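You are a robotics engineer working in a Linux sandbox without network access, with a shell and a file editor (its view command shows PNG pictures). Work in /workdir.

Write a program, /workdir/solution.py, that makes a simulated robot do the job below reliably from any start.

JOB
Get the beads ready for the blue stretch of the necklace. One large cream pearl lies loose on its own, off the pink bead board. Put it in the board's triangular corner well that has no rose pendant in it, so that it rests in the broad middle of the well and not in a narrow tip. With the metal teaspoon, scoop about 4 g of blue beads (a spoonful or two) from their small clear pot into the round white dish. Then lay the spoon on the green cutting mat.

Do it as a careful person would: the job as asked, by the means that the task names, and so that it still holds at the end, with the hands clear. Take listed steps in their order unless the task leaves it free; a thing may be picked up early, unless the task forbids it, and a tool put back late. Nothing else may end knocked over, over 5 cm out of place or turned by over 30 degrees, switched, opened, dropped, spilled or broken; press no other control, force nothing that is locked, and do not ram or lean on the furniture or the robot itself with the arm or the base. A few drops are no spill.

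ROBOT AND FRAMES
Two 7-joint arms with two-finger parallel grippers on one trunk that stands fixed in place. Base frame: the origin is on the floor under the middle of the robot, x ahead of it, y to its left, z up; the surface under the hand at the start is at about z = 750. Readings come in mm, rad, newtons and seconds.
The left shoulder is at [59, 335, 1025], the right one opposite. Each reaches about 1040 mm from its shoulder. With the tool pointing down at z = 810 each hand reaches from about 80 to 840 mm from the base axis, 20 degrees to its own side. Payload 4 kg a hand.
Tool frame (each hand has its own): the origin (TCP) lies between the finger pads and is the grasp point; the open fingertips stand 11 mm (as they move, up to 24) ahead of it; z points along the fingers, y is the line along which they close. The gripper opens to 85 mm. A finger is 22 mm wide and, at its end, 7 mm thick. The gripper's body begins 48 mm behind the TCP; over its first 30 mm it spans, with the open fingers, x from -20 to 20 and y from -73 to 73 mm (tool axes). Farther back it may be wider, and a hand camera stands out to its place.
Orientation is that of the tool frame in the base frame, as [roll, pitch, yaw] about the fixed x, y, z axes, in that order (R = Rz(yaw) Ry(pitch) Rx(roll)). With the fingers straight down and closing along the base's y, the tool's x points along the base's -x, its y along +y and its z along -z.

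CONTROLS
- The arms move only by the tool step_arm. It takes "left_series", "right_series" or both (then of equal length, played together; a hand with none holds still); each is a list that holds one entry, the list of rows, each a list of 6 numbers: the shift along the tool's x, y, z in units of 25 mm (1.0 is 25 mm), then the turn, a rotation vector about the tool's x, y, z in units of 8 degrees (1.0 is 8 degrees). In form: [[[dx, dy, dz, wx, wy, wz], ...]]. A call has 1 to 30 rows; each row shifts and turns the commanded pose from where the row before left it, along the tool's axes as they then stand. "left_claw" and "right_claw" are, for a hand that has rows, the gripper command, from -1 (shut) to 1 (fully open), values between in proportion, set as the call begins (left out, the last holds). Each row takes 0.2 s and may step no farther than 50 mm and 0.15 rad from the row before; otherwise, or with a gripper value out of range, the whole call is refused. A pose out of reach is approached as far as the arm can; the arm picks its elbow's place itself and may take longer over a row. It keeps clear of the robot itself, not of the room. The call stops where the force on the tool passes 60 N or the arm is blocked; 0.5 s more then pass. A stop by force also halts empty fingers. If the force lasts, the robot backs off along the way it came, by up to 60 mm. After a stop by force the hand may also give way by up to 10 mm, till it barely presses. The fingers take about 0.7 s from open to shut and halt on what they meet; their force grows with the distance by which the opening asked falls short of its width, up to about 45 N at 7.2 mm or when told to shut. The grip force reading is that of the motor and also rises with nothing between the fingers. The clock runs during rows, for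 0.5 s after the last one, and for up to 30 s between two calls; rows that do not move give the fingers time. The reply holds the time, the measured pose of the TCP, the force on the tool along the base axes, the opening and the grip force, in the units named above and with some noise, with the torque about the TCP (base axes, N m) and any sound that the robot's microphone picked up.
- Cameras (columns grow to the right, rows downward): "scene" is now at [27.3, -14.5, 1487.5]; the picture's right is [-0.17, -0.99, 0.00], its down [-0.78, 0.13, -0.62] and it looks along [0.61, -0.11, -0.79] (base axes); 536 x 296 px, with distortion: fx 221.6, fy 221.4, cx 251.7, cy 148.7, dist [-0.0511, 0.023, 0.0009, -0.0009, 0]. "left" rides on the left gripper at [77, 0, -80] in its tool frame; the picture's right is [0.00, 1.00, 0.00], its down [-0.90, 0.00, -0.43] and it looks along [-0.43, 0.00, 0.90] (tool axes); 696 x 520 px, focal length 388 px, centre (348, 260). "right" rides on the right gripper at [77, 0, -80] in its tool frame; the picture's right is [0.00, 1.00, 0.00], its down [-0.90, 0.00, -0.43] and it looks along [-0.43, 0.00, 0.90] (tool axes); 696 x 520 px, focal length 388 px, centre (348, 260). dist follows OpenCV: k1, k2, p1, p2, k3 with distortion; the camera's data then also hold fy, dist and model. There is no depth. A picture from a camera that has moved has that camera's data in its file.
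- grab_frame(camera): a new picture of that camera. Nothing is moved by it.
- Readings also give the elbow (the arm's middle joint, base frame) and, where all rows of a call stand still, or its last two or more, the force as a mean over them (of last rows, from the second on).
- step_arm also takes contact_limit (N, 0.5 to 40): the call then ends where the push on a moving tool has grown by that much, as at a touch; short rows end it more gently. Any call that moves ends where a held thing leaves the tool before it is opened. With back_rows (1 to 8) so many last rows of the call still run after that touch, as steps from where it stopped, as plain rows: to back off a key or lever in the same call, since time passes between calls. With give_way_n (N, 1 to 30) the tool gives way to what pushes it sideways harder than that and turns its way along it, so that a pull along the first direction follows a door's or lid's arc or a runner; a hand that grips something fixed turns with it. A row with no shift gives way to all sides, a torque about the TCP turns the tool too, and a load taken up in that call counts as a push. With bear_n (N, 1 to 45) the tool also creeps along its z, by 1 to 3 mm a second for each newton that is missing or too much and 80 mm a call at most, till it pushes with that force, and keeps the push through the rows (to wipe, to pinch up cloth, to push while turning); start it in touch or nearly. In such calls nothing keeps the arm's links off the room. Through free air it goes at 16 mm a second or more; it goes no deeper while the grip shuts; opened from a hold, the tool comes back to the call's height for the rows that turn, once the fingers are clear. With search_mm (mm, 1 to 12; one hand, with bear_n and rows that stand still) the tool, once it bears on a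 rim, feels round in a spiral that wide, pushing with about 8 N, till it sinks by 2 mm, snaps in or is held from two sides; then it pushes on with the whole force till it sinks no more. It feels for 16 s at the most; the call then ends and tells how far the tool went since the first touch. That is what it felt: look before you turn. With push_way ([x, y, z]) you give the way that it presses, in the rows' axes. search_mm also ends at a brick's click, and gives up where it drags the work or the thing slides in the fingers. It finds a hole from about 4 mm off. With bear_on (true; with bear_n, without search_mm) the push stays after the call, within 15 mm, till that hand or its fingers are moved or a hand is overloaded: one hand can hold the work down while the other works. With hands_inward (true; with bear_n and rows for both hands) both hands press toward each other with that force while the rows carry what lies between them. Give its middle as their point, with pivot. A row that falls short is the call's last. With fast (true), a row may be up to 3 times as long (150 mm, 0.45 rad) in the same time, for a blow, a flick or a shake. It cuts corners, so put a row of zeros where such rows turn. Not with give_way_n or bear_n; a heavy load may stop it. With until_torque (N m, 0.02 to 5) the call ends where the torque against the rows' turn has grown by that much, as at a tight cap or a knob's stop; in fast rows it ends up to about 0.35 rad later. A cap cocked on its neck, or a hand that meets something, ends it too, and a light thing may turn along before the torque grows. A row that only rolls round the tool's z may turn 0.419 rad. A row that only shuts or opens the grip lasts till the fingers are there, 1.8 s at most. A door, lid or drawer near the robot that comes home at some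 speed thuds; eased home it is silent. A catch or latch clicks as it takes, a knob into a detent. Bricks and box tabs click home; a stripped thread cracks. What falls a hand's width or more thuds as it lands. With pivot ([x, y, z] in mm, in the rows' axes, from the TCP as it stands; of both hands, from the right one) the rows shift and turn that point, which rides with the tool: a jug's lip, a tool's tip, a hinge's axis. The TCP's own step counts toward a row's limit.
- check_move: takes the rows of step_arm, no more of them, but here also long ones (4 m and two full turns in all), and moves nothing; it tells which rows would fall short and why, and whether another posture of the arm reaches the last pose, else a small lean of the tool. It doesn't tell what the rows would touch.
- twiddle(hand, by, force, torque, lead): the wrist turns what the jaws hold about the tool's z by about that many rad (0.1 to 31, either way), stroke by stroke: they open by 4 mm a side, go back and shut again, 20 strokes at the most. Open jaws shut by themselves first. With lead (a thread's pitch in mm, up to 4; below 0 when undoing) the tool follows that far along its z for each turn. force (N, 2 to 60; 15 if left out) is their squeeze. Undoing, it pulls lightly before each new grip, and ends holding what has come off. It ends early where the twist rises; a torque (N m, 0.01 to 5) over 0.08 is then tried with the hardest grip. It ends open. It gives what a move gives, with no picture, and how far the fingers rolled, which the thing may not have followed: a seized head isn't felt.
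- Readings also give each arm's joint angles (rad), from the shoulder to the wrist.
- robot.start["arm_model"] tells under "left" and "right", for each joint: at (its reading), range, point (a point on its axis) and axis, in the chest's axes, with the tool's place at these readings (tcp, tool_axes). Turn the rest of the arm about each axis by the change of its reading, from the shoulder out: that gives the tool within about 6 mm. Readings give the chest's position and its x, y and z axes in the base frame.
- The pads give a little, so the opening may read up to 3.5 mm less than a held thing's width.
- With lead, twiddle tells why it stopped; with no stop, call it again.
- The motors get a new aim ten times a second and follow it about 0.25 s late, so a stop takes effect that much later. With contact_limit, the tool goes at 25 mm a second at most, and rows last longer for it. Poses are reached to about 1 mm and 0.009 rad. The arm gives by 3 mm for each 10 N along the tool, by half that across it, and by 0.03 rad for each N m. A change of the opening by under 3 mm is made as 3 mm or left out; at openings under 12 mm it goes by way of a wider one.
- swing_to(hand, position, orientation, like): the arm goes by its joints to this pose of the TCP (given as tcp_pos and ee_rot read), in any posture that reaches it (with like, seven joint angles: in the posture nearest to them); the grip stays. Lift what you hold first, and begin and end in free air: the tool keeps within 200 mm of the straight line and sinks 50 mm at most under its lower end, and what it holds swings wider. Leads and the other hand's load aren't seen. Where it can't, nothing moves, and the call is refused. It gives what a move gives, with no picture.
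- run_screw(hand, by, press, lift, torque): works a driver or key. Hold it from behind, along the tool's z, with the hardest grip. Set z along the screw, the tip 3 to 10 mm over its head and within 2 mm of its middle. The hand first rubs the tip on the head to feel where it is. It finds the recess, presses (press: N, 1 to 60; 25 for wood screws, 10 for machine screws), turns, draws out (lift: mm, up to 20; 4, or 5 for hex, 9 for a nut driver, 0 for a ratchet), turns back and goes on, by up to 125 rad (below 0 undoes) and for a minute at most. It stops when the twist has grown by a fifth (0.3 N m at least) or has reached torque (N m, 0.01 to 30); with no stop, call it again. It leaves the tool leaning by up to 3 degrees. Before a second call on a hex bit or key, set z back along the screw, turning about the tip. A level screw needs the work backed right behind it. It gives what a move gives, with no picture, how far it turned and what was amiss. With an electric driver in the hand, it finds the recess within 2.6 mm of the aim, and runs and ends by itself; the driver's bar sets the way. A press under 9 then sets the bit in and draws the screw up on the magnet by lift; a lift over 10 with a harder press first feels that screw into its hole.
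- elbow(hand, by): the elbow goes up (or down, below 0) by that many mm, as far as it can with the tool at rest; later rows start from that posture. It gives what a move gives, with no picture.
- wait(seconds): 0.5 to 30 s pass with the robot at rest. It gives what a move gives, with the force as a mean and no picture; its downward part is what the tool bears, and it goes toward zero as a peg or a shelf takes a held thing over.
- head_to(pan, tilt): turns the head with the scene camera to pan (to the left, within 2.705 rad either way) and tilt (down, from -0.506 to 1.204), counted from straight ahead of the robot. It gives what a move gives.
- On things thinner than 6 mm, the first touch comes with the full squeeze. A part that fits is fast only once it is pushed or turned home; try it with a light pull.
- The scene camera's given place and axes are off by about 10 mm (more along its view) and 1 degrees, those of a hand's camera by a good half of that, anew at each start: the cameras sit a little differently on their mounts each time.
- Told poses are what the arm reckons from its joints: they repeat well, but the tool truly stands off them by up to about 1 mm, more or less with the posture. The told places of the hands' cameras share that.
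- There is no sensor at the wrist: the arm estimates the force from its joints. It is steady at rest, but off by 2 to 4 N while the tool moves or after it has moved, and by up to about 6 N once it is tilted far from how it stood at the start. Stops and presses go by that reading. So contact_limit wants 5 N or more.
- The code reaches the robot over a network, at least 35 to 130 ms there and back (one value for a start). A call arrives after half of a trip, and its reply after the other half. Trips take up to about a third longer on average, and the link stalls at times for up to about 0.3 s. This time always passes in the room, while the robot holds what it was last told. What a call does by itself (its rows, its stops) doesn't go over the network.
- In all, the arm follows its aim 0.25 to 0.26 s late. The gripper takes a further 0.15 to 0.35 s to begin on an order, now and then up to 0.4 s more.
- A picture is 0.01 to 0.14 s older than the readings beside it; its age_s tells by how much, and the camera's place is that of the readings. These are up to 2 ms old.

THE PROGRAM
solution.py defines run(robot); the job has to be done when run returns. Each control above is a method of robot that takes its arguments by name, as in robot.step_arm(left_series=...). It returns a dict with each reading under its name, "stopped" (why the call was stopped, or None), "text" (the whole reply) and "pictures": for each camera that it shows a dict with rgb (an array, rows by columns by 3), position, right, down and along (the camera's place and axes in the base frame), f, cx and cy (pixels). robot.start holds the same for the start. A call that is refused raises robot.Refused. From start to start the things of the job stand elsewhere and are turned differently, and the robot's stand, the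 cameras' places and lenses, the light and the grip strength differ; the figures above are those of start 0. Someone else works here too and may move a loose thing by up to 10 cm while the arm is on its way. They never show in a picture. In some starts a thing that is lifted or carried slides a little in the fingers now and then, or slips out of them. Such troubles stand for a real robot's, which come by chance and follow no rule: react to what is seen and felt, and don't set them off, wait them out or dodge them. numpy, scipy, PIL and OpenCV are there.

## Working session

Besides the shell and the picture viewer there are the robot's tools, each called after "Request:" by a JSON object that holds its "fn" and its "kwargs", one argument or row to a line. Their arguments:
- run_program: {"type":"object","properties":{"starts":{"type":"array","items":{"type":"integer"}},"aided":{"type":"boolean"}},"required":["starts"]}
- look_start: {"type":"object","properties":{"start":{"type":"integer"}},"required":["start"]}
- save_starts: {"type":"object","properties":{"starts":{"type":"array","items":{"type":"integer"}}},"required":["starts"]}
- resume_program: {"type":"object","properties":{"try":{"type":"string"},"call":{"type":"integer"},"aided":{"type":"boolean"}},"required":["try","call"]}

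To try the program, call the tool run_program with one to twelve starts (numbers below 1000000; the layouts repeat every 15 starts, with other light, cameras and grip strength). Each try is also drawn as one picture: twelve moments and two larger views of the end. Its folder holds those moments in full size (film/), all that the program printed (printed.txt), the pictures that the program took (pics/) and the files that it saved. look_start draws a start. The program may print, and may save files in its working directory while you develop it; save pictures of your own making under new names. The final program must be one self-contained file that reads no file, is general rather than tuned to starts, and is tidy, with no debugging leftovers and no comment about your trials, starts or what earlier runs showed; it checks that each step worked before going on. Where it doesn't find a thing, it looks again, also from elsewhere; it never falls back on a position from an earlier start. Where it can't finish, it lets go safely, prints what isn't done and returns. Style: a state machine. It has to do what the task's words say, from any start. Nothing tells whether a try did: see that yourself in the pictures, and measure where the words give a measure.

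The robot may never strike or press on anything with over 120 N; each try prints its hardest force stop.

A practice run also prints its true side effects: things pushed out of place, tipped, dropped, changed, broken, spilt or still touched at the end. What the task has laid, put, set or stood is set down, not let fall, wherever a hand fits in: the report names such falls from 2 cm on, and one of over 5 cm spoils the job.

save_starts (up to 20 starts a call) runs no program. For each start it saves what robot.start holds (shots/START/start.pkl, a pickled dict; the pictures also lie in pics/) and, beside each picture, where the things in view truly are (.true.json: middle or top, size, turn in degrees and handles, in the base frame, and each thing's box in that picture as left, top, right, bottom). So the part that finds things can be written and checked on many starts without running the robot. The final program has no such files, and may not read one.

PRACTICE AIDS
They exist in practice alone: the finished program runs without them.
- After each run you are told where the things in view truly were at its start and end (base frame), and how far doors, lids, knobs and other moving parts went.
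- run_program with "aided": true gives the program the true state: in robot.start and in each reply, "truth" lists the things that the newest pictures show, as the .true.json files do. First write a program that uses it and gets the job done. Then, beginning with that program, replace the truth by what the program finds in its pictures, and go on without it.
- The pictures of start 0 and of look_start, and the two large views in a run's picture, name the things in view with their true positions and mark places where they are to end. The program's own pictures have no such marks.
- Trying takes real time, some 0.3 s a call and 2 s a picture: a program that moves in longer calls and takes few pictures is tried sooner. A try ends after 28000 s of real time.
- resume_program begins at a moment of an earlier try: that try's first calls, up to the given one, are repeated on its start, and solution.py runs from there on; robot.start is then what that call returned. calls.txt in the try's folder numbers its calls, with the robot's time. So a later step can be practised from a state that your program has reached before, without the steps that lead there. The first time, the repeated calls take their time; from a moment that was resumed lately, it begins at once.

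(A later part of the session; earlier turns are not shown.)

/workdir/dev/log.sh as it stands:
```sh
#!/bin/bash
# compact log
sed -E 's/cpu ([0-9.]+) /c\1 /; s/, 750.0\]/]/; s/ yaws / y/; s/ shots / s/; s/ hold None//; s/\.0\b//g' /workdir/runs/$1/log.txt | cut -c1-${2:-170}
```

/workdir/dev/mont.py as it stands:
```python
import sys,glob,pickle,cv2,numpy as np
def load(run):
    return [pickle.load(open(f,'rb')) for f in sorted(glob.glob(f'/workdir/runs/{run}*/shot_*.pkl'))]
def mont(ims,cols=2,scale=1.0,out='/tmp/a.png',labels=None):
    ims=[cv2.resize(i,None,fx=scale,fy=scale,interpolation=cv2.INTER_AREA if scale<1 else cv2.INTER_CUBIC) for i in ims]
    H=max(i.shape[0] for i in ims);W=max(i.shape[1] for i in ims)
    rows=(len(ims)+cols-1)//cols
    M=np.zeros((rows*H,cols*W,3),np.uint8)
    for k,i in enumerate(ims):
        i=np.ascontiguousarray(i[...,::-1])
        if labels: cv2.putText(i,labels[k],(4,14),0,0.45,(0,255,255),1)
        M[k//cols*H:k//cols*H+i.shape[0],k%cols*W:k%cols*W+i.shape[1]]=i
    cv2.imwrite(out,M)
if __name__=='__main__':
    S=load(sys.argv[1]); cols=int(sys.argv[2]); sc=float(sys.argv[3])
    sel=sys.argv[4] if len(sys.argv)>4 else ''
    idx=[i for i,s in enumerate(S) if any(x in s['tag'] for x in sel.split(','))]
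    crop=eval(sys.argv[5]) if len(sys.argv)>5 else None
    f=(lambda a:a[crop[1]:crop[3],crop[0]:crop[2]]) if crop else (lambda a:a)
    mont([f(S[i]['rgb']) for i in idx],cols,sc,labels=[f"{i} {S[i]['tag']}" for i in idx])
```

```bash
cd /workdir && cat src/a_head.py src/c_arm.py
```

```text
"""Put the loose pearl into the bead board's empty corner well, spoon about 4 g of blue
beads into the dish and lay the spoon on the cutting mat.

Lengths are in mm and angles in degrees, in the robot's base frame, unless noted.
A pose is a pair (position, rotation matrix).
"""
import functools
import itertools

import cv2
import numpy as np
from scipy import ndimage, optimize
from scipy.spatial.transform import Rotation

TABLE = 750.0
MAT_TOP = TABLE + 3.0
UP = np.array([0.0, 0.0, 1.0])
CAMERA_MOUNT = np.array([77.0, 0.0, -80.0])
CAMERA_AXES = np.array([[0.0, -0.903, -0.4296], [1.0, 0.0, 0.0], [0.0, -0.4296, 0.903]])
FINGER_TIP = 24.0
FINGER_HALF_WIDTH = 11.0
FULLY_OPEN = 85.0
AMPLE_ROOM = 0.35
WOOD_TINTS = (0.22, -0.30)


class Setback(Exception):
    """A step did not work out; the state machine decides how to go on."""


# ---------------------------------------------------------------- geometry

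def turned(axis, degrees):
    return Rotation.from_euler(axis, degrees, degrees=True).as_matrix()


def heading(yaw):
    return np.array([np.cos(np.radians(yaw)), np.sin(np.radians(yaw)), 0.0])


def bearing(vector):
    return float(np.degrees(np.arctan2(vector[1], vector[0])))


def wrapped(degrees):
    return (degrees + 180.0) % 360.0 - 180.0


def at_height(point, z):
    return np.array([point[0], point[1], z], float)


def gap(a, b):
    """Distance between two points, seen from above."""
    return float(np.hypot(a[0] - b[0], a[1] - b[1]))


def tool_frame(yaw, pitch=90.0):
    """Fingers point toward yaw, pitch below the horizontal, with the camera on that side."""
    return turned("z", yaw) @ turned("y", pitch - 90.0) @ np.diag([1.0, -1.0, -1.0])


def raised(pose, by):
    return pose[0] + by * UP, pose[1]


def angle_between(first, last):
    """The turn from one pose to another, in rad."""
    return float(np.arccos(np.clip((np.sum(first[1] * last[1]) - 1.0) / 2.0, -1.0, 1.0)))


def aimed(target, distance, yaw, pitch=90.0):
    """The pose from which the hand's camera looks straight at a target."""
    frame = tool_frame(yaw, pitch)
    return np.array(target, float) - frame @ (CAMERA_MOUNT + distance * CAMERA_AXES[:, 2]), frame


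def between(first, last, count):
    """Evenly spaced poses on the straight way from one pose to another, without the first."""
    turn = Rotation.from_matrix(first[1].T @ last[1]).as_rotvec()
    return [(first[0] + (last[0] - first[0]) * k / count,
             first[1] @ Rotation.from_rotvec(turn * k / count).as_matrix())
            for k in range(1, count + 1)]


def subdivided(start, poses, step, turn):
    """The way from start through poses, in steps of at most step mm and turn rad."""
    way = []
    for pose in poses:
        count = max(np.linalg.norm(pose[0] - start[0]) / step, angle_between(start, pose) / turn)
        if count > 0.02:
            way += between(start, pose, int(np.ceil(count)))
            start = pose
    return way or [start]


def rows_along(start, poses):
    """step_arm rows that lead from start through poses, one row each."""
    rows = []
    for pose in poses:
        shift = start[1].T @ (pose[0] - start[0]) / 25.0
        turn = Rotation.from_matrix(start[1].T @ pose[1]).as_rotvec(degrees=True) / 8.0
        rows.append([float(value) for value in (*shift, *turn)])
        start = pose
    return rows


# ---------------------------------------------------------------- arms

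class Reach:
    """The arm's kinematics, for judging many ways at once before one is taken."""

    SEEDS = np.array([[0.0, 0.7, swivel, 1.5, *wrist, roll]
                      for swivel in (-0.4, -1.1)
                      for wrist in ((0.4, 1.2), (0.4, -0.6), (2.0, 1.0), (-1.5, 1.0))
                      for roll in (-1.8, 0.0, 1.8)])

    def __init__(self, start, side):
        model = start["arm_model"][side]
        chest, frame = np.array(start["chest position"]), np.array(start["chest axes"]).T
        self.at = np.array(model["at"])
        self.low, self.high = np.array(model["range"]).T
        self.points = np.array(model["point"]) @ frame.T + chest
        self.axes = np.array(model["axis"]) @ frame.T
        self.axes /= np.linalg.norm(self.axes, axis=1, keepdims=True)
        self.tcp = frame @ model["tcp"] + chest
        self.tool = frame @ np.array(model["tool_axes"]).T
        self.shoulder = self.points[1]

    def forward(self, joints):
        """TCP, tool frame, joint points and joint axes for a batch of postures."""
        frame = np.tile(np.eye(3), (len(joints), 1, 1))
        shift = np.zeros((len(joints), 3))
        points, axes = [], []
        for point, axis, angle in zip(self.points, self.axes, (joints - self.at).T):
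            points.append(frame @ point + shift)
            axes.append(frame @ axis)
            frame = frame @ Rotation.from_rotvec(angle[:, None] * axis).as_matrix()
            shift = points[-1] - frame @ point
        return frame @ self.tcp + shift, frame @ self.tool, np.stack(points, 1), np.stack(axes, 1)

    def solve(self, joints, places, frames, rounds):
        """Postures near the given ones that reach the poses, and the room that each leaves."""
        for _ in range(rounds):
            tcp, tool, points, axes = self.forward(joints)
            turn = Rotation.from_matrix(frames @ tool.transpose(0, 2, 1)).as_rotvec()
            error = np.concatenate([(places - tcp) / 300.0, turn], axis=1)
            lever = np.concatenate([np.cross(axes, tcp[:, None] - points) / 300.0, axes], axis=2)
            normal = lever.transpose(0, 2, 1) @ lever + 1e-3 * np.eye(6)
            step = (lever @ np.linalg.solve(normal, error[..., None]))[..., 0]
            step *= 0.4 / np.maximum(0.4, np.abs(step).max(axis=1, keepdims=True))
            joints = np.clip(joints + step, self.low, self.high)
        room = np.minimum(joints - self.low, self.high - joints) * [1.0, 1.0, 1.0, 0.6, 0.6, 1.3, 0.6]
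        elbow_room = (points[:, 3, 2] - TABLE - 220.0) / 400.0
        wrist = points[:, 5, :2] - self.shoulder[:2] * [1.0, -1.0]
        wrist_room = np.minimum(np.linalg.norm(wrist, axis=1) - 125.0, wrist[:, 0]) / 250.0
        missed = np.maximum(0.0, np.linalg.norm(error, axis=1) - 0.02)
        return joints, np.min([room.min(axis=1), elbow_room, wrist_room], axis=0) - 10.0 * missed

    def follow(self, joints, ways, lead=0):
        """The least room to the arm's limits along each way (equally many poses each).

        Over the first lead poses the arm may still be leaving a limit at which it stands.
        """
        places = np.array([[pose[0] for pose in way] for way in ways]).swapaxes(0, 1)
        frames = np.array([[pose[1] for pose in way] for way in ways]).swapaxes(0, 1)
        joints = np.broadcast_to(joints, (len(ways), 7))
        place, frame = self.forward(joints)[:2]
        least = np.full(len(ways), np.inf)
        grace = np.maximum(0.0, 0.1 - self.solve(joints, place, frame, 1)[1])
        for k, (goal, goal_frame) in enumerate(zip(places, frames)):
            turn = Rotation.from_matrix(frame.transpose(0, 2, 1) @ goal_frame).as_rotvec()
            count = 1 + int(max(np.linalg.norm(turn, axis=1).max() / 0.25,
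                                np.linalg.norm(goal - place, axis=1).max() / 70.0))
            for part in np.arange(1, count + 1) / count:
                joints, room = self.solve(joints, place + part * (goal - place),
                                          frame @ Rotation.from_rotvec(part * turn).as_matrix(), 3)
                least = np.minimum(least, room + grace * (k < lead))
            place, frame = goal, goal_frame
        return least

    def enter(self, ways):
        """For each way, the room that its best first posture leaves, and that posture."""
        firsts = {}
        for way in ways:
            firsts.setdefault(way[0][0].tobytes() + way[0][1].tobytes(), way[0])
        count = len(self.SEEDS)
        joints, room = self.solve(np.tile(self.SEEDS, (len(firsts), 1)),
                                  np.repeat([pose[0] for pose in firsts.values()], count, axis=0),
                                  np.repeat([pose[1] for pose in firsts.values()], count, axis=0), 30)
        choices = {}
        for key, postures, rooms in zip(firsts, joints.reshape(-1, count, 7), room.reshape(-1, count)):
            choices[key] = []
            for k in np.argsort(-rooms):
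                if rooms[k] > 0 and all(np.abs(postures[k] - other).max() > 0.45 for other in choices[key]):
                    choices[key].append(postures[k])
        trials = [(k, posture) for k, way in enumerate(ways)
                  for posture in choices[way[0][0].tobytes() + way[0][1].tobytes()][:4]]
        best, postures = np.full(len(ways), -1.0), [None] * len(ways)
        if trials:
            rooms = self.follow(np.array([posture for _, posture in trials]), [ways[k] for k, _ in trials])
            for (k, posture), room in zip(trials, rooms):
                if room > best[k]:
                    best[k], postures[k] = room, posture
        return best, postures


class Link:
    """The robot and its newest readings."""

    def __init__(self, robot):
        self.robot, self.readings = robot, robot.start

    def call(self, control, **orders):
        try:
            return getattr(self.robot, control)(**orders)
        except self.robot.Refused as refusal:
            raise Setback(f"{control} was refused: {refusal}") from refusal

    def act(self, control, **orders):
        self.readings = self.call(control, **orders)
        return self.readings["stopped"]


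class Arm:
    """One arm with its gripper and its camera."""

    TRAVEL_HEIGHT = TABLE + 100.0
    LEAST_ROOM = 0.04

    def __init__(self, link, side):
        self.link, self.side = link, side
        self.sign = 1.0 if side == "left" else -1.0
        self.reach = Reach(link.robot.start, side)
        self.mount, self.gains = np.zeros(6), np.ones(3)

    def reading(self, name):
        return self.link.readings[f"{self.side}_{name}"]

    @property
    def pose(self):
        return np.array(self.reading("tcp_pos"), float), Rotation.from_euler("xyz", self.reading("ee_rot")).as_matrix()

    @property
    def opening(self):
        return float(self.reading("gripper_width"))

    def step(self, rows, opening=None, **limits):
        if opening is not None:
            limits[f"{self.side}_claw"] = float(np.clip(2.0 * opening / FULLY_OPEN - 1.0, -1.0, 1.0))
        return self.link.act("step_arm", **{f"{self.side}_series": [rows]}, **limits)

    def move(self, poses, step=40.0, turn=0.13, opening=None):
        """Go through the poses in straight lines."""
        way = subdivided(self.pose, poses, step, turn)
        for first in range(0, len(way), 29):
            part = way[first:first + 29]
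            stopped = self.step(rows_along(self.pose, part + part[-1:]), opening)
            if stopped:
                raise Setback(stopped)
            if np.linalg.norm(self.pose[0] - part[-1][0]) > 8.0 or angle_between(self.pose, part[-1]) > 0.06:
                raise Setback(f"the {self.side} hand fell short of its aim")

    def lower(self, pose):
        """Go slowly toward a pose and stop at a touch; tells whether there was one."""
        way = subdivided(self.pose, [pose], 2.0, 0.05)
        return any(self.step(rows_along(self.pose, way[first:first + 30]), contact_limit=6.0)
                   for first in range(0, len(way), 30))

    def rise(self):
        self.move([raised(self.pose, max(0.0, self.TRAVEL_HEIGHT - self.pose[0][2]))], 15.0)

    def grip(self, opening):
        self.step([[0.0] * 6] * 6, opening)
        return self.opening

    def look(self):
        picture = self.link.call("grab_frame", camera=self.side)["pictures"][self.side]
        return View({**picture, "opening": self.opening, "gains": self.gains}, self.mount)

    def can(self, poses):
        rows = rows_along(self.pose, poses)
        return "short" not in self.link.call("check_move", **{f"{self.side}_series": [rows]})["text"]

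    def lead_ins(self, goal):
        """The ways to a pose at a safe height: turning the short way round and the long way."""
        first, last = (raised(pose, max(0.0, self.TRAVEL_HEIGHT - pose[0][2])) for pose in (self.pose, goal))
        middle = between(first, last, 2)[0]
        return [[first, (middle[0], turned("z", turn) @ middle[1]), last] for turn in (0.0, 180.0)]

    def begin(self, ways, costs=0.0, opening=None, loaded=False):
        """Go to the first pose of the best of some ways, ready to follow it; returns its index."""
        costs = np.broadcast_to(costs, len(ways))
        leads = [lead + way for way in ways for lead in self.lead_ins(way[0])]
        room = self.reach.follow(self.reading("joint angles"), leads, 2)
        turning = np.array([angle_between(lead[0], lead[1]) + angle_between(lead[1], lead[2]) for lead in leads])
        for k in np.argsort(np.repeat(costs, 2) + 0.03 * turning - np.minimum(room, AMPLE_ROOM) + 9.0 * (room < self.LEAST_ROOM))[:20]:
            if room[k] >= self.LEAST_ROOM and self.can(leads[k]):
                speed = (20.0, 0.09) if loaded else (40.0, 0.13)
                self.move(leads[k][:4], *speed, opening)
                return int(k // 2)
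        if not loaded:
            return self.swing_into(ways, costs, opening)
        raise Setback(f"the {self.side} hand has no way to go on")

    def swing_into(self, ways, costs, opening):
        """Take up another posture, high over the table, from which one of the ways can be followed."""
        def aloft(pose):
            return at_height(pose[0] + 0.15 * (self.reach.shoulder - pose[0]), max(pose[0][2], TABLE + 230.0)), pose[1]

        entries = [[aloft(way[0])] + way for way in ways]
        room, postures = self.reach.enter(entries)
        for k in np.argsort(costs - np.minimum(room, AMPLE_ROOM) + 9.0 * (room < self.LEAST_ROOM))[:4]:
            if room[k] < self.LEAST_ROOM:
                break
            self.rise()
            self.move([aloft(self.pose)])
            place, frame = entries[k][0]
            try:
                self.link.act("swing_to", hand=self.side, position=place.tolist(), like=postures[k].tolist(),
                              orientation=Rotation.from_matrix(frame).as_euler("xyz").tolist())
            except Setback:
                continue
            if self.can(entries[k]):
                self.move(entries[k][:2], opening=opening)
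                return int(k)
        raise Setback(f"the {self.side} hand cannot get there")
```

```bash
cd /workdir && cat src/d_things.py
```

```text
# ---------------------------------------------------------------- finding the things

PEARL_RADIUS, BEAD_RADIUS = 4.0, 3.6
POT_RADIUS, POT_HEIGHT, POT_INNER_RADIUS = 30.5, 60.0, 27.5
HEAP_TOP = TABLE + 29.0
DISH_RADIUS, DISH_HEIGHT = 57.3, 31.0
BOARD_WIDTH, BOARD_TOP = 240.0, MAT_TOP + 13.0
WELL_INSET = (38.1, 35.7)
WELL_FLOOR = MAT_TOP + 2.0
SPOON_LENGTH, SPOON_RIM = 140.0, 8.5
# Distance behind the bowl's tip, half width, and height over the bowl's rim.
SPOON_SHAPE = np.array([(0, 0, 0), (0.6, 2.3, 0), (2, 4.3, 0), (5, 7.1, 0), (10, 10.3, 0), (16, 12.8, 0),
                        (20, 13.9, 0), (24, 14.4, 0), (28, 14.3, 0), (32, 13.3, 0), (37, 10.7, 0),
                        (41, 7.0, 0), (44, 2.8, 0), (48, 2.2, 3), (56, 2.1, 4.5), (70, 2.7, 4),
                        (98, 3.8, -1), (125, 4.3, -5), (136, 4.3, -6.5), (139, 2.8, -7), (140, 0, -7)])


def whole_view(view, cell, z):
    """A chart of about all that a view shows of the table."""
    height = view.origin[2] - z
    return Chart(view.on_plane(view.middle, z), min(1.1 * height, 480.0), cell, z)


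def disc_mean(image, radius):
    kernel = disc(radius).astype(np.float32)
    return cv2.filter2D(image.astype(np.float32), -1, kernel / kernel.sum(), borderType=cv2.BORDER_CONSTANT)


def peak(score):
    return np.array(np.unravel_index(np.argmax(score), score.shape))


def largest(mask):
    labels, count = ndimage.label(mask)
    return labels == 1 + np.argmax(np.bincount(labels[mask] - 1)) if count else mask


def ring_values(image, radius, count=12):
    """For each cell, the image's values at places evenly round it."""
    return np.stack([np.roll(image, np.round(radius * heading(yaw)[:2]).astype(int), axis=(0, 1))
                     for yaw in np.arange(count) * 360.0 / count])


def find_mat(views):
    """The mat's front edge (x) and its right and left edges (y)."""
    points = []
    for view in views:
        chart = whole_view(view, 3.0, MAT_TOP)
        mask = opened(view.sample(closed(view.green, 4).astype(np.uint8), chart.points), 5)
        labels, count = ndimage.label(mask)
        points += [chart.points[labels == k] for k in range(1, count + 1) if np.sum(labels == k) > 900]
    if not points:
        return None
    points = np.concatenate(points)
    return np.percentile(points[:, 0], 0.5), *np.percentile(points[:, 1], [0.2, 99.8])


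def find_board(views):
    """About the middle of the bead board's front edge."""
    points = []
    for view in views:
        chart = whole_view(view, 3.0, MAT_TOP + 5.0)
        mask = opened(closed(view.sample(view.pink.astype(np.uint8), chart.points), 3), 4)
        mask &= grown(view.sample(view.green.astype(np.uint8), chart.points), 40)
        if mask.any():
            points.append(chart.points[largest(mask)])
    if not points:
        return None
    points = np.concatenate(points)
    front = np.percentile(points[:, 0], 1.0)
    sides = np.percentile(points[points[:, 0] < front + 50.0, 1], [1.0, 99.0])
    return np.array([front, sides.mean(), 0.0])


def on_board(board, points):
    """Places given from the middle of the board's front edge, in the base frame."""
    return at_height(board, 0.0) + np.asarray(points, float) @ turned("z", board[2]).T


def fit_board(view, board, searches):
    """The middle of the board's front edge and its turn, or None."""
    half, z = BOARD_WIDTH / 2.0, MAT_TOP + 1.0
    edges = np.concatenate([segments_of(np.linspace(first, last, 21)) for first, last in (
        ((90, half, z), (8, half, z)), ((0, half - 8, z), (0, 0, z)),
        ((0, 0, z), (0, 8 - half, z)), ((8, -half, z), (90, -half, z)))])
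    evidence = np.clip(view.tints[1], -0.1, 0.2) + 0.2 * view.tints[0]
    board, share = fit_outline(view, evidence, lambda trial: on_board(trial, edges), board,
                               (20.0, 20.0, 8.0), searches)
    return board if share > 0.3 else None


def well_middle(board, side):
    """The broad middle of the front corner well on that side (1 left, -1 right)."""
    return on_board(board, (WELL_INSET[0], side * (BOARD_WIDTH / 2.0 - WELL_INSET[1]), WELL_FLOOR))


def well_clutter(view, board, side):
    """How much fine relief, such as a pendant's, is seen over a well's middle."""
    chart = Chart(well_middle(board, side), 12.0, 0.5, BOARD_TOP)
    relief = np.abs(view.tints[0] - cv2.medianBlur(view.tints[0], 5)) + np.abs(view.tints[1] - blurred(view.tints[1], 3.0))
    seen = view.shows(chart.points)
    return float(np.mean(view.sample(relief, chart.points)[seen])) if seen.mean() > 0.5 else None


def find_pearls(view, near=None, reach=0.0):
    """Lone, pale, pearl-sized spots as (score, middle), the most distinct first."""
    z = MAT_TOP + 2.5
    chart = whole_view(view, 1.0, z) if near is None else Chart(near, reach + 12.0, 0.5, z)
    seen = view.shows(chart.points)
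    colour = view.sample(np.minimum(view.colour, 0.35) * (view.blue < 0.3), chart.points)
    bright = view.sample(view.tints[0], chart.points)
    inner, outer = 3.0 / chart.cell, 8.0 / chart.cell
    contrast = ring_values(blurred(colour, 1.0 / chart.cell), outer, 20) - disc_mean(colour, inner)
    contrast += 0.12 * np.clip(disc_mean(bright, inner) - ring_values(blurred(bright, 1.0 / chart.cell), outer, 20), 0, 1)
    score = contrast.min(axis=0) * ~grown(~np.pad(seen[1:-1, 1:-1], 1), 9.0 / chart.cell)
    score *= (disc_mean(colour, inner) < 0.22) & (disc_mean(view.sample(view.blue, chart.points), inner) < 0.1)
    strength = contrast.mean(axis=0)
    spots = []
    while len(spots) < 6 and score.max() > 0.06:
        cell = peak(score)
        close = np.linalg.norm(chart.points - chart.place(cell), axis=-1) < 6.0
        weights = np.maximum(1e-9, strength[close] - 0.5 * strength[tuple(cell)])
        middle = np.average(chart.points[close], axis=0, weights=weights)
        z = ground_at(view, middle, 10.0) + PEARL_RADIUS
        spots.append((float(score.max()), view.on_plane(view.project(middle), z)))
        score[grown(close, 6.0 / chart.cell)] = 0.0
    return spots


def ground_at(view, point, radius):
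    """The height of what a thing lies on, judged by the colours round it."""
    ring = circle(point, radius, point[2], 24)
    if view.sample(view.pink.astype(np.float32), ring).mean() > 0.5:
        return WELL_FLOOR
    return MAT_TOP if view.sample(view.green.astype(np.float32), ring).mean() > 0.5 else TABLE


def find_dish(view):
    """The middle of the round white dish, or None."""
    chart = whole_view(view, 3.0, TABLE + DISH_HEIGHT)
    seen = view.shows(chart.points)
    bright = view.tints[0] > np.median(view.tints[0][view.clear]) - 0.35
    white = view.sample((((view.colour < 0.11) & bright) | (view.blue > 0.3)).astype(np.float32), chart.points) * seen
    plain = white * (view.sample(view.blue, chart.points) < 0.3)
    inner, outer = (DISH_RADIUS - 5.0) / chart.cell, (DISH_RADIUS + 16.0) / chart.cell
    score = disc_mean(white, inner) - ring_values(blurred(white, 1.5), outer).mean(axis=0)
    score *= disc_mean(plain, inner) > 0.4
    if score.max() < 0.5:
        return None
    middle, share = fit_outline(view, -np.minimum(view.colour, 0.25),
                                lambda trial: segments_of(circle(trial, trial[2], chart.z)),
                                at_height(chart.place(peak(score)), DISH_RADIUS), (20.0, 20.0, 1.0), (12.0, 5.0, 3.0))
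    return at_height(middle, TABLE) if share > 0.3 else None


def find_pot(view):
    """The middle of the pot, by its heap of blue beads, or None."""
    chart = whole_view(view, 2.0, HEAP_TOP)
    seen = view.shows(chart.points)
    blue = view.sample(np.minimum(1.0, 2.0 * view.blue), chart.points)
    inner = (POT_INNER_RADIUS - 4.0) / chart.cell
    around = np.maximum(blurred(blue, 1.5), 0.5 * ~seen)
    score = disc_mean(blue, inner) - ring_values(around, 50.0 / chart.cell).mean(axis=0)
    grain = view.sample(np.abs(view.tints[0] - blurred(view.tints[0], 3.0)), chart.points)
    score *= disc_mean(grain, 0.6 * inner) > 0.035
    if score.max() < 0.7:
        return None
    chart = Chart(chart.place(peak(score)), 48.0, 0.75, HEAP_TOP)
    red, _, blue = np.moveaxis(view.sample(blurred(view.rgb, 0.8), chart.points), 2, 0)
    lit = (blue - 1.15 * red) * (view.sample(view.blue, chart.points) > 0.95)
    if np.sum(lit > 0.0) < 500:
        return None
    heap = largest(closed(opened(lit > 0.5 * np.percentile(lit[lit > 0.0], 90), 1.5), 8))
    if not heap.any():
        return None
    hull = cv2.moments(cv2.convexHull(np.argwhere(heap).astype(np.int32)))
    return at_height(chart.place([hull["m10"] / hull["m00"], hull["m01"] / hull["m00"]]), TABLE)


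def heap_is_at(view, pot):
    """Whether the heap of blue beads is still at the pot's place, as far as that is in view."""
    points = circle(pot, 0.7 * POT_INNER_RADIUS, HEAP_TOP - 5.0, 24)
    seen = view.shows(points)
    return not seen.any() or np.mean(view.sample(view.blue, points)[seen] > 0.3) > 0.45


def find_beads(view, middle, reach):
    """The pixels of the blue beads that lie open to view at about the height of a point near them."""
    scale = view.f / ((middle - view.origin) @ view.axes[:, 2])
    radius = BEAD_RADIUS * scale
    red, _, blue = np.moveaxis(blurred(view.rgb, 0.6), 2, 0)
    lit = np.clip(blue - 1.15 * red, 0.0, 2.0 * red)
    blobs = blurred(lit, 0.42 * radius) - 0.8 * blurred(lit, 0.75 * radius)
    rows, columns = np.nonzero((blobs == ndimage.maximum_filter(blobs, footprint=disc(0.8 * radius)))
                               & (blurred(view.blue, 0.3 * radius) > 0.8))
    pixels = np.column_stack([columns, rows])
    strength = blobs[rows, columns] / np.median(view.rgb[..., 1][view.clear])
    return pixels[(np.linalg.norm(pixels - view.project(middle), axis=1) < reach * scale) & (strength > 0.08)]


def count_in_dish(view, dish):
    return len(find_beads(view, dish + 8.0 * UP, DISH_RADIUS - 8.0))


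def spoon_outline(length=SPOON_LENGTH):
    """The spoon's edge, anticlockwise, in its own frame: from the bowl's tip, x forward, z up."""
    lengths = np.r_[0.0, np.cumsum(np.linalg.norm(np.diff(SPOON_SHAPE, axis=0), axis=1))]
    side = np.column_stack([np.interp(np.arange(0.0, lengths[-1], 2.0), lengths, column)
                            for column in SPOON_SHAPE.T]) * [-1.0, 1.0, 1.0]
    side = side[side[:, 0] >= -length]
    return np.concatenate([side[:0:-1] * [1.0, -1.0, 1.0], side])


def metal(view):
    """High where a pixel looks like bare steel rather than wood, mat or shadow."""
    bright = view.tints[0]
    ground = cv2.resize(cv2.medianBlur((cv2.resize(bright, None, fx=0.25, fy=0.25) * 40).astype(np.uint8), 41),
                        bright.shape[::-1]) / 40.0
    return (np.clip(1.0 - view.colour / 0.25, 0.0, 1.0) + np.clip(np.abs(ground - bright) - 0.15, 0.0, 0.6)).astype(np.float32)


def fit_spoon(view, tip, yaw, searches):
    """The tip and the heading of a lying spoon, refined from a guess, or None."""
    outline = segments_of(spoon_outline())
    fitted, share = fit_outline(
        view, metal(view), lambda trial: at_height(trial, tip[2]) + outline @ turned("z", trial[2]).T,
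        (tip[0], tip[1], yaw), (8.0, 8.0, 8.0), searches)
    return (at_height(fitted, tip[2]), float(fitted[2])) if share > 0.4 else None


def spoon_match(view):
    """The score, the middle and the heading of what looks most like the lying spoon.

    Bowl and handle each have to stand out on both sides; the weakest two of these contrasts count.
    """
    chart = whole_view(view, 2.5, TABLE + SPOON_RIM + 1.5)
    seen = view.shows(chart.points)
    cell_pixels = chart.cell * view.f / (view.origin[2] - TABLE)
    image = view.sample(blurred(metal(view), 0.3 * cell_pixels), chart.points)
    image[~seen] = np.median(image[seen])
    free = (seen & (view.sample(view.pink.astype(np.uint8), chart.points) == 0)).astype(np.float32)
    steps = np.arange(-34, 35) * chart.cell
    grid = np.stack(np.meshgrid(steps, steps, indexing="ij"), axis=-1)
    best = (0.0, None, None)
    for yaw in np.arange(0.0, 180.0, 4.0):
        behind, aside = SPOON_LENGTH / 2.0 - grid @ heading(yaw)[:2], grid @ heading(yaw + 90.0)[:2]
        beyond = np.abs(aside) - np.interp(behind, SPOON_SHAPE[:, 0], SPOON_SHAPE[:, 1])
        kernels = []
        for first, last in ((0.0, 44.0), (55.0, 138.0)):
            part = (behind > first) & (behind < last)
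            inside, outside = part & (beyond < 0.0), part & (beyond > 3.0) & (beyond < 11.0)
            kernels += [(inside / inside.sum() - flank / flank.sum()).astype(np.float32)
                        for flank in (outside & (aside > 0), outside & (aside < 0))]
        patch = ((behind > 0.0) & (behind < SPOON_LENGTH) & (np.abs(aside) < 20.0)).astype(np.float32)
        fits = cv2.filter2D(free, -1, patch, borderType=cv2.BORDER_CONSTANT) > 0.88 * patch.sum()
        for turn, way in ((0.0, 1), (180.0, -1)):
            contrasts = [cv2.filter2D(image, -1, kernel[::way, ::way]) for kernel in kernels]
            score = fits * np.min([a + b for a, b in itertools.combinations(contrasts, 2)], axis=0) / 2.0
            if score.max() > best[0]:
                best = (score.max(), chart.place(peak(score)), yaw + turn)
    return best


def find_spoon(*views):
    """The tip and the heading of the lying spoon, from the view that shows it best, or None."""
    score, middle, yaw, view = max(((*spoon_match(view), view) for view in views), key=lambda match: match[0])
    if score < 0.4:
        return None
    middle = view.on_plane(view.project(middle), ground_at(view, middle, 20.0) + SPOON_RIM)
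    return fit_spoon(view, middle + SPOON_LENGTH / 2.0 * heading(yaw), yaw, (6.0, 3.0, 1.5))


class Hold:
    """How the spoon sits between the fingers.

    They pinch the handle at one place of the tool; the spoon may slide along and turn there.
    As the handle tapers, the fingers' opening tells of a slide, too.
    """

    PITCH = 45.0
    BEHIND_TIP = 98.0
    SLIDE_PER_OPENING = 15.0
    FRAME = tool_frame(0.0, PITCH)
    CORNER = np.array([-FINGER_HALF_WIDTH, 0.0, FINGER_TIP])
    PINCH = CORNER + FRAME.T @ UP * (SPOON_RIM - 1.4)

    def __init__(self, behind_tip=BEHIND_TIP, pitch=0.0, yaw=0.0, roll=0.0, opening=None):
        self.parameters, self.opening = (behind_tip, pitch, yaw, roll), opening
        self.axes = self.FRAME.T @ turned("z", yaw) @ turned("y", pitch) @ turned("x", roll)
        self.tip = self.PINCH + self.axes @ [behind_tip, 0.0, 1.0]

    @property
    def is_secure(self):
        _, pitch, _, roll = self.parameters
        return abs(pitch) < 16.0 and abs(roll) < 11.0

    @property
    def can_scoop(self):
        behind_tip, pitch, _, _ = self.parameters
        return self.is_secure and behind_tip > 80.0 and abs(pitch) < 11.0

    def pose(self, tip, yaw, pitch=0.0):
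        """The tool's pose that puts the bowl's tip there, heading yaw and dipping by pitch."""
        frame = turned("z", yaw) @ turned("y", pitch) @ self.axes.T
        return np.array(tip, float) - frame @ self.tip, frame

    def spoon(self, pose):
        """The tip and the heading of the spoon with the tool at a pose."""
        return pose[0] + pose[1] @ self.tip, bearing(pose[1] @ self.axes[:, 1]) - 90.0

    def felt(self, opening):
        """The hold after the slide that a new opening tells of."""
        behind_tip, *turn = self.parameters
        return Hold(behind_tip + self.SLIDE_PER_OPENING * (opening - self.opening), *turn, opening)

    def seen(self, view, roll=0.01):
        """The hold as the hand's own camera shows it, allowing for so much roll, or None."""
        edge = segments_of(spoon_outline(75.0))

        def outline(trial):
            hold = Hold(*trial)
            return view.tcp + (hold.tip + edge @ hold.axes.T) @ view.tool.T

        evidence, best = np.maximum(metal(view), view.blue), (None, 0.0)
        for change in ((0.0, 0.0), (0.0, 5.0), (0.0, -5.0), (-6.0, 0.0), (6.0, 0.0), (0.0, 11.0)):
            fit = fit_outline(view, evidence, outline, np.add(self.parameters, (*change, 0.0, 0.0)),
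                              (2.0, 3.0, 0.6, roll), (4.0, 2.0, 1.2))
            best = max(best, fit, key=lambda fit: fit[1])
            if best[1] > 0.7:
                break
        return Hold(*best[0], self.opening) if best[1] > 0.5 else None

    def load(self, view):
        """How many beads the bowl carries, without their darker mirror images, with those that a heap hides."""
        tip, axes = view.tcp + view.tool @ self.tip, view.tool @ self.axes
        pixels = find_beads(view, tip - 20.0 * axes[:, 0], 32.0)
        rays, eye = view.rays(pixels) @ axes, (view.origin - tip) @ axes
        ahead, aside, _ = (eye - rays * eye[2] / rays[:, 2:]).T
        overhang = np.interp(-ahead, (15.0, 25.0), (10.0, -0.5))
        inside = (np.abs(aside) < np.interp(-ahead, SPOON_SHAPE[:, 0], SPOON_SHAPE[:, 1]) + overhang) & (ahead > -42.0)
        red, _, blue = blurred(view.rgb, 2.0)[pixels[inside, 1], pixels[inside, 0]].T
        paleness = red * red / blue
        seen = np.sum(paleness > 0.55 * paleness.max(initial=0.0))
        return int(seen + 0.45 * max(0, seen - 3) + 0.5)
```

```bash
cd /workdir && cat src/b_camera.py; cat dev/lib.py; dev/log.sh 027_start57 150 | head -40
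```

```text
# ---------------------------------------------------------------- cameras

class View:
    """A hand camera's picture with its place in the room.

    The picture also holds the fingers' opening and the gains that even out its colour cast.
    mount corrects the told place: a shift (mm) and a turn (rad), both in the camera's axes.
    """

    def __init__(self, picture, mount=np.zeros(6)):
        self.picture = picture
        self.rgb = (picture["rgb"] * picture["gains"]).astype(np.float32)
        self.f = float(picture["f"])
        self.middle = np.array([picture["cx"], picture["cy"]], float) - 0.5
        told = np.column_stack([picture["right"], picture["down"], picture["along"]])
        self.origin = np.array(picture["position"], float) + told @ mount[:3]
        self.axes = told @ Rotation.from_rotvec(mount[3:]).as_matrix()
        self.tool = told @ CAMERA_AXES.T
        self.tcp = np.array(picture["position"], float) - self.tool @ CAMERA_MOUNT

    def project(self, points):
        local = (np.asarray(points, float) - self.origin) @ self.axes
        return self.middle + self.f * local[..., :2] / np.maximum(local[..., 2:], 1e-6)

    def rays(self, pixels):
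        flat = (np.asarray(pixels, float) - self.middle) / self.f
        return np.concatenate([flat, np.ones_like(flat[..., :1])], axis=-1) @ self.axes.T

    def on_plane(self, pixels, z):
        rays = self.rays(pixels)
        return self.origin + rays * ((z - self.origin[2]) / rays[..., 2])[..., None]

    def clear(self):
        """Where the hand's own fingers do not hide the room."""
        half = self.picture["opening"] / 2.0
        tip = np.sqrt(57.5 ** 2 - (half - 5.5) ** 2) - 33.0
        finger = [(12, half - 1.5, tip + 1), (12, half + 9, tip + 1), (12, half - 1.5, tip - 42),
                  (14, half + 20, tip - 16), (14, half + 24, tip - 42)]
        link = [(20, half + 1, tip - 36), (20, half + 20, tip - 36), (20, half + 42, tip - 44),
                (20, 80, tip - 75), (20, half / 2, tip - 75)]
        hidden = np.zeros(self.rgb.shape[:2], np.uint8)
        for part, side in itertools.product((finger, link), (1, -1)):
            corners = np.array([(x * face, y * side, z) for x, y, z in part for face in (1, -1)])
            pixels = np.clip(self.project(self.tcp + corners @ self.tool.T), -3000, 3000)
            cv2.fillConvexPoly(hidden, cv2.convexHull(pixels.astype(np.int32)), 1)
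        return hidden == 0

    def sample(self, image, points):
        """The values of an image of this view's size where the points appear."""
        pixels = self.project(points).astype(np.float32)
        grid = pixels.reshape(-1, pixels.shape[-2], 2)
        values = cv2.remap(image, grid[..., 0], grid[..., 1], cv2.INTER_LINEAR)
        return values.reshape(pixels.shape[:-1] + image.shape[2:])

    def shows(self, points):
        return self.sample(self.clear.astype(np.float32), points) > 0.99

    def tints(self):
        """Log brightness, red over green and blue over green; the last two ignore shadows."""
        logs = np.log(blurred(self.rgb, 0.9) + 6.0)
        return logs.mean(axis=2), logs[..., 0] - logs[..., 1], logs[..., 2] - logs[..., 1]

    def colour(self):
        """How far each pixel is from the white and grey of the room's light."""
        return np.hypot(self.tints[1] - 0.07, self.tints[2] + 0.06)

    def green(self):
        _, red, blue = (blurred(tint, 1.2) for tint in self.tints)
        return opened((red < -0.03) & (blue < 0.10), 2) & self.clear

    def pink(self):
        _, red, blue = (blurred(tint, 1.2) for tint in self.tints)
        return opened((red + 1.3 * blue > 0.13) & (red > 0.12) & (red > blue + 0.08), 1) & self.clear

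    def blue(self):
        return np.clip((self.tints[2] - self.tints[1]) / 0.5, 0.0, 1.0) * self.clear


class Chart:
    """A square grid on a level plane; its rows run along x and its columns along y."""

    def __init__(self, centre, reach, cell, z):
        self.cell, self.z = cell, z
        self.corner = np.array(centre[:2], float) - reach
        steps = np.arange(int(2 * reach / cell) + 1)
        self.points = self.place(np.stack(np.meshgrid(steps, steps, indexing="ij"), axis=-1))

    def place(self, cells):
        flat = self.corner + np.asarray(cells, float) * self.cell
        return np.concatenate([flat, np.full_like(flat[..., :1], self.z)], axis=-1)

    def cells(self, points):
        return (np.asarray(points, float)[..., :2] - self.corner) / self.cell


def blurred(image, sigma):
    return cv2.GaussianBlur(image.astype(np.float32), (0, 0), sigma)


def disc(radius):
    size = 2 * int(round(radius)) + 1
    return cv2.getStructuringElement(cv2.MORPH_ELLIPSE, (size, size))


def opened(mask, radius):
    return cv2.morphologyEx(mask.astype(np.uint8), cv2.MORPH_OPEN, disc(radius)) > 0


def closed(mask, radius):
    return cv2.morphologyEx(mask.astype(np.uint8), cv2.MORPH_CLOSE, disc(radius)) > 0


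def grown(mask, radius):
    return cv2.dilate(mask.astype(np.uint8), disc(radius)) > 0


def fit_outline(view, evidence, outline, guess, spread, searches):
    """Adjust the parameters of an outline so that evidence drops across it.

    outline(parameters) gives short segments that run anticlockwise round the thing, spread
    says how far each parameter may be off, and searches how far to look in each round (mm).
    Returns the parameters and the share of the outline that lies on an edge.
    """
    guess, spread = np.array(guess, float), np.array(spread, float)
    parameters, share = guess, 0.0
    evidence, clear = evidence.astype(np.float32), view.clear.astype(np.float32)
    for search in searches:
        segments = outline(parameters)
        ends = view.project(segments)
        along = ends[:, 1] - ends[:, 0]
        outward = along[:, ::-1] * [-1.0, 1.0] / np.linalg.norm(along, axis=1, keepdims=True)
        scale = view.f / np.linalg.norm(segments.mean(axis=(0, 1)) - view.origin)
        offsets = np.arange(-search * scale - 2.5, search * scale + 2.6, 0.25)
        probes = (ends.mean(axis=1)[:, None] + offsets[:, None] * outward[:, None]).astype(np.float32)
        profiles = cv2.remap(evidence, probes[..., 0], probes[..., 1], cv2.INTER_LINEAR)
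        seen = cv2.remap(clear, probes[..., 0], probes[..., 1], cv2.INTER_LINEAR).min(axis=1) > 0.99
        if seen.sum() < 12:
            return parameters, 0.0
        drops = -ndimage.gaussian_filter1d(profiles, 4.0, axis=1, order=1, mode="nearest")
        best = (drops * (1.0 - 0.3 * (offsets / offsets[-1]) ** 2)).argmax(axis=1)
        strength = np.maximum(drops[np.arange(len(best)), best], 0.0) * seen
        weight = np.minimum(1.0, strength / (np.median(strength[seen]) + 1e-9))
        edge = probes[np.arange(len(best)), best]
        tolerance = max(0.7, 0.2 * search * scale)

        def misses(trial):
            return np.sum((view.project(outline(trial)).mean(axis=1) - edge) * outward, axis=1)

        parameters = optimize.least_squares(
            lambda trial: np.r_[weight * misses(trial) / tolerance, (trial - guess) / spread],
            parameters, loss="soft_l1", x_scale=spread).x
        share = float(np.mean((np.abs(misses(parameters)) < max(1.5, 0.8 * scale)) & (weight > 0.3)))
    return parameters, share


def segments_of(points):
    return np.stack([points[:-1], points[1:]], axis=1)


def circle(centre, radius, z, count=72):
    angles = np.linspace(0.0, 2.0 * np.pi, count + 1)
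    return at_height(centre, z) + radius * np.column_stack([np.cos(angles), np.sin(angles), 0.0 * angles])


def balanced(view):
    """The gains that give the table, which fills most of a view, the tints of wood."""
    bright, red, blue = (tint[view.clear] for tint in view.tints)
    lit = bright > np.median(bright)
    return view.picture["gains"] * np.exp([WOOD_TINTS[0] - np.median(red[lit]), 0.0, WOOD_TINTS[1] - np.median(blue[lit])])


def calibrate(pictures, centre):
    """The mount correction with which the mat's print lies at one place in all pictures.

    Returns it with the number of marks that agree.
    """
    chart = Chart(centre, 170.0, 0.5, MAT_TOP)
    sift = cv2.SIFT_create(1500, contrastThreshold=0.015)
    marks = []
    for picture in pictures:
        view = View(picture)
        grey = blurred(view.rgb.mean(axis=2), 0.5)
        relief = view.sample(grey / (blurred(grey, 8.0) + 2.0), chart.points)
        on_mat = ~grown(~closed(view.green, 3), 5)
        inside = view.sample(on_mat.astype(np.uint8), chart.points)
        image = np.clip(100 + 250 * (relief - 1.0), 0, 255).astype(np.uint8)
        found = {key.pt: key.size for key in sift.detect(image, inside)}
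        keys, codes = sift.compute(image, [cv2.KeyPoint(*at, max(size, 5.0), 0) for at, size in found.items()])
        if len(keys) < 10:
            continue
        places = chart.place([key.pt[::-1] for key in keys])
        marks.append((picture, places, view.project(places), codes))
    pairs = []
    for (one, places_a, pixels_a, codes_a), (other, places_b, pixels_b, codes_b) in itertools.combinations(marks, 2):
        unlike = np.sqrt(np.maximum(0, (codes_a ** 2).sum(1)[:, None] + (codes_b ** 2).sum(1) - 2 * codes_a @ codes_b.T))
        unlike[np.linalg.norm(places_a[:, None] - places_b, axis=2) > 45.0] = 1e4
        best = unlike.argmin(axis=1)
        two = np.partition(unlike, 1, axis=1)
        sure = (two[:, 0] < 0.8 * two[:, 1]) & (unlike.argmin(axis=0)[best] == np.arange(len(best)))
        pairs.append((one, pixels_a[sure], other, pixels_b[best[sure]]))
    if not pairs:
        return np.zeros(6), 0

    def misfit(mount):
        return np.concatenate([View(one, mount).on_plane(a, MAT_TOP) - View(other, mount).on_plane(b, MAT_TOP)
                               for one, a, other, b in pairs])[:, :2]

    spread = np.array([8.0, 8.0, 10.0, 0.015, 0.015, 0.015])
    mount = np.zeros(6)
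    for scale in (6.0, 2.0, 0.7, 0.4):
        mount = optimize.least_squares(lambda m: np.r_[misfit(m).ravel() / scale, m / spread], mount,
                                       loss="cauchy", x_scale=spread).x
    return mount, int(np.sum(np.linalg.norm(misfit(mount), axis=1) < 1.0))


import sys,glob,pickle,time
sys.path.insert(0,'/workdir/dev')
from mont import mont
for _f in sorted(glob.glob('/workdir/src/*.py')): exec(compile(open(_f).read(),_f,'exec'))
def _ld(f):
    d=pickle.load(open(f,'rb'))
    if 'opening' not in d and d.get('cam') in('left','right'): d['opening']=d['rep'][d['cam']+'_gripper_width']
    return d
def shots(run):
    S=[_ld(f) for f in sorted(glob.glob(f'/workdir/runs/{run}/shot_*.pkl'))]
    g={}
    for s in S:
        if s.get('cam') not in ('left','right'): continue
        if s['cam'] not in g: g[s['cam']]=balanced(View({**s,'gains':np.ones(3)}))
        s['gains']=g[s['cam']]
    return S
def runs(pat): return sorted([p.split('/')[-1] for p in glob.glob(f'/workdir/runs/{pat}')],key=lambda s:(s.split('_')[0],int(s.split('start')[1])))
def tr(s,name):
    for t in s['truth'] or []:
        if t['name']==name: return t
np.set_printoptions(precision=2,suppress=True,linewidth=170)
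  56.7 survey right c23.8 s12 pot [550.3, -20.7] w 85.1 beads 0 y[0, 0] dip 0
  76.1 choose_well right c0.2 s14 pot [550.3, -20.7] w 85.1 beads 0 y[0, 0] dip 0
  88.2 pick_pearl right c0.3 s16 pot [550.3, -20.7] w 7.9 beads 0 y[0, 0] dip 0
 100.1 place_pearl right c0.1 s16 pot [550.3, -20.7] w 11.2 beads 0 y[0, 0] dip 0
 102.1 check_pearl right c0.2 s17 pot [550.3, -20.7] w 85.1 beads 0 y[0, 0] dip 0
 102.1 plan_spoon right c2 s17 pot [550.3, -20.7] w 85.1 beads 0 y[0, 0] dip 0
 140.7 shift_spoon left c1 s18 pot [550.3, -20.7] w 22.8 beads 0 y[0, 0] dip 0
 140.7 plan_spoon left c0.6 s18 pot [550.3, -20.7] w 22.8 beads 0 y[0, 0] dip 0
 144.1 swing left
 174.8 take_spoon left c1 s21 pot [550.3, -20.7] hold [98, 0, 0, 0] w 7.6 beads 0 y[0, 0] dip 0
 178.3 aim_at_pot left c0.5 s22 pot [546.6, -21.8] hold [98, -0.8, -0.4, -0] w 7.6 beads 0 y[-120, -120] dip 0
 182.5 slide 7.6 0
 186.5 SETBACK stopped in row 17 (left hand): the held thing left the tool; the commanded pose is now the measured one
 186.5 scoop left c0 s23 pot [546.6, -21.8] hold [98, -0.8, -0.4, -0] w 0 beads 0 y[-120, -120] dip 0
 190 recover left c0 s23 pot [546.6, -21.8] w 5.9 beads 0 y[-120, -120] dip 0
 208.3 SETBACK there is no free place from which to take the spoon
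 208.3 plan_spoon right c8.4 s26 pot [546.6, -21.8] w 85.1 beads 0 y[-120, -120] dip 0
 215.5 recover right c0 s26 pot [546.6, -21.8] w 85.1 beads 0 y[-120, -120] dip 0
 300.3 SETBACK there is no free place from which to take the spoon
 300.3 plan_spoon right c24.4 s34 pot [546.6, -21.8] w 85.1 beads 0 y[-120, -120] dip 0
 307.2 recover right c0 s34 pot [546.6, -21.8] w 85.1 beads 0 y[-120, -120] dip 0
 331.8 SETBACK there is no free place from which to take the spoon
 331.8 plan_spoon right c11.4 s38 pot [546.6, -21.8] w 85.1 beads 0 y[-120, -120] dip 0
 338.7 recover right c0 s38 pot [546.6, -21.8] w 85.1 beads 0 y[-120, -120] dip 0
 340.4 plan_spoon right c2.2 s39 pot [546.6, -21.8] w 85.1 beads 0 y[-120, -120] dip 0
 351.6 SETBACK the spoon is not where it was seen
 351.6 shift_spoon left c0.8 s40 pot [546.6, -21.8] w 84.8 beads 0 y[-120, -120] dip 0
 355.3 recover left c0 s40 pot [546.6, -21.8] w 84.8 beads 0 y[-120, -120] dip 0
 419.7 SETBACK there is no free place from which to take the spoon
 419.7 plan_spoon right c21.3 s47 pot [546.6, -21.8] w 85.1 beads 0 y[-120, -120] dip 0
 426.7 recover right c0 s47 pot [546.6, -21.8] w 85.1 beads 0 y[-120, -120] dip 0
 457.7 SETBACK there is no free place from which to take the spoon
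 457.7 plan_spoon right c11.8 s51 pot [546.6, -21.8] w 85.1 beads 0 y[-120, -120] dip 0
 464.8 recover right c0 s51 pot [546.6, -21.8] w 85.1 beads 0 y[-120, -120] dip 0
 560.6 SETBACK the spoon is nowhere to be seen
 560.6 plan_spoon left c27.6 s60 pot [546.6, -21.8] w 84.8 beads 0 y[-120, -120] dip 0
 566.9 recover left c0 s60 pot [546.6, -21.8] w 84.8 beads 0 y[-120, -120] dip 0
 583 SETBACK there is no free place from which to take the spoon
 583 plan_spoon right c8.3 s63 pot [546.6, -21.8] w 85.1 beads 0 y[-120, -120] dip 0
 590 recover right c0 s63 pot [546.6, -21.8] w 85.1 beads 0 y[-120, -120] dip 0
```

```bash
cd /workdir && ls runs/027_start57 | grep -v shot_ ; ls runs/027_start57/film; grep -n "" runs/027_start57/calls.txt | awk -F: '$1>=1' | grep -E " 1(7[0-9]|8[0-9]|9[0-2])\.[0-9]" | cut -c1-220; head -5 runs/027_start57/calls.txt | cut -c1-200; cat dev/crops.py
```

```text
calls.txt
film
film.png
log.txt
pics
printed.txt
solution.py
00_0s.png
01_50s.png
02_98s.png
03_127s.png
04_182s.png
05_253s.png
06_355s.png
07_495s.png
08_686s.png
09_806s.png
10_946s.png
11_1077s.png
100:100 170.3 s step_arm
101:101 172.7 s step_arm
102:102 174.8 s step_arm
103:103 174.9 s grab_frame
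104:104 175.6 s check_move
105:105 178.3 s step_arm
106:106 178.4 s grab_frame
107:107 180.7 s step_arm
108:108 180.8 s grab_frame
109:109 182.5 s step_arm
110:110 186.5 s step_arm
111:111 188.9 s step_arm
112:112 190.0 s step_arm
113:113 190.1 s check_move
1 0.1 s check_move
2 2.1 s step_arm
3 2.3 s grab_frame
4 2.4 s check_move
5 4.0 s step_arm
exec(open('/workdir/dev/lib.py').read())
run=sys.argv[1]; tags=sys.argv[2].split(','); box=eval(sys.argv[3]); cols=int(sys.argv[4]); sc=float(sys.argv[5])
lo,hi=eval(sys.argv[6]) if len(sys.argv)>6 else (0,999)
ims=[];lab=[]
for r in runs(run):
  for i,s in enumerate(shots(r)):
    if (s['tag'] in tags or tags==['all']) and lo<=i<=hi:
        im=s['rgb'][box[1]:box[3],box[0]:box[2]]
        g=min(2.0,130/np.median(s['rgb'][:300]))
        ims.append(np.clip(im*max(1,g),0,255).astype(np.uint8)); l=f"{r.split('start')[1]}:{i} {s['tag'][:7]} d{s.get('dip',0):.0f}"
        if s['hold'] and s['tag'] in('check_load','pour','shed'): l+=' L%d'%Hold(*s['hold']).load(View(s,s['mount']))
        lab.append(l)
mont(ims,cols,sc,labels=lab)
```

```bash
cd /workdir && python dev/crops.py 027_start57 all 0,0,696,520 3 0.75 20,25
```

```text
(no output)
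```

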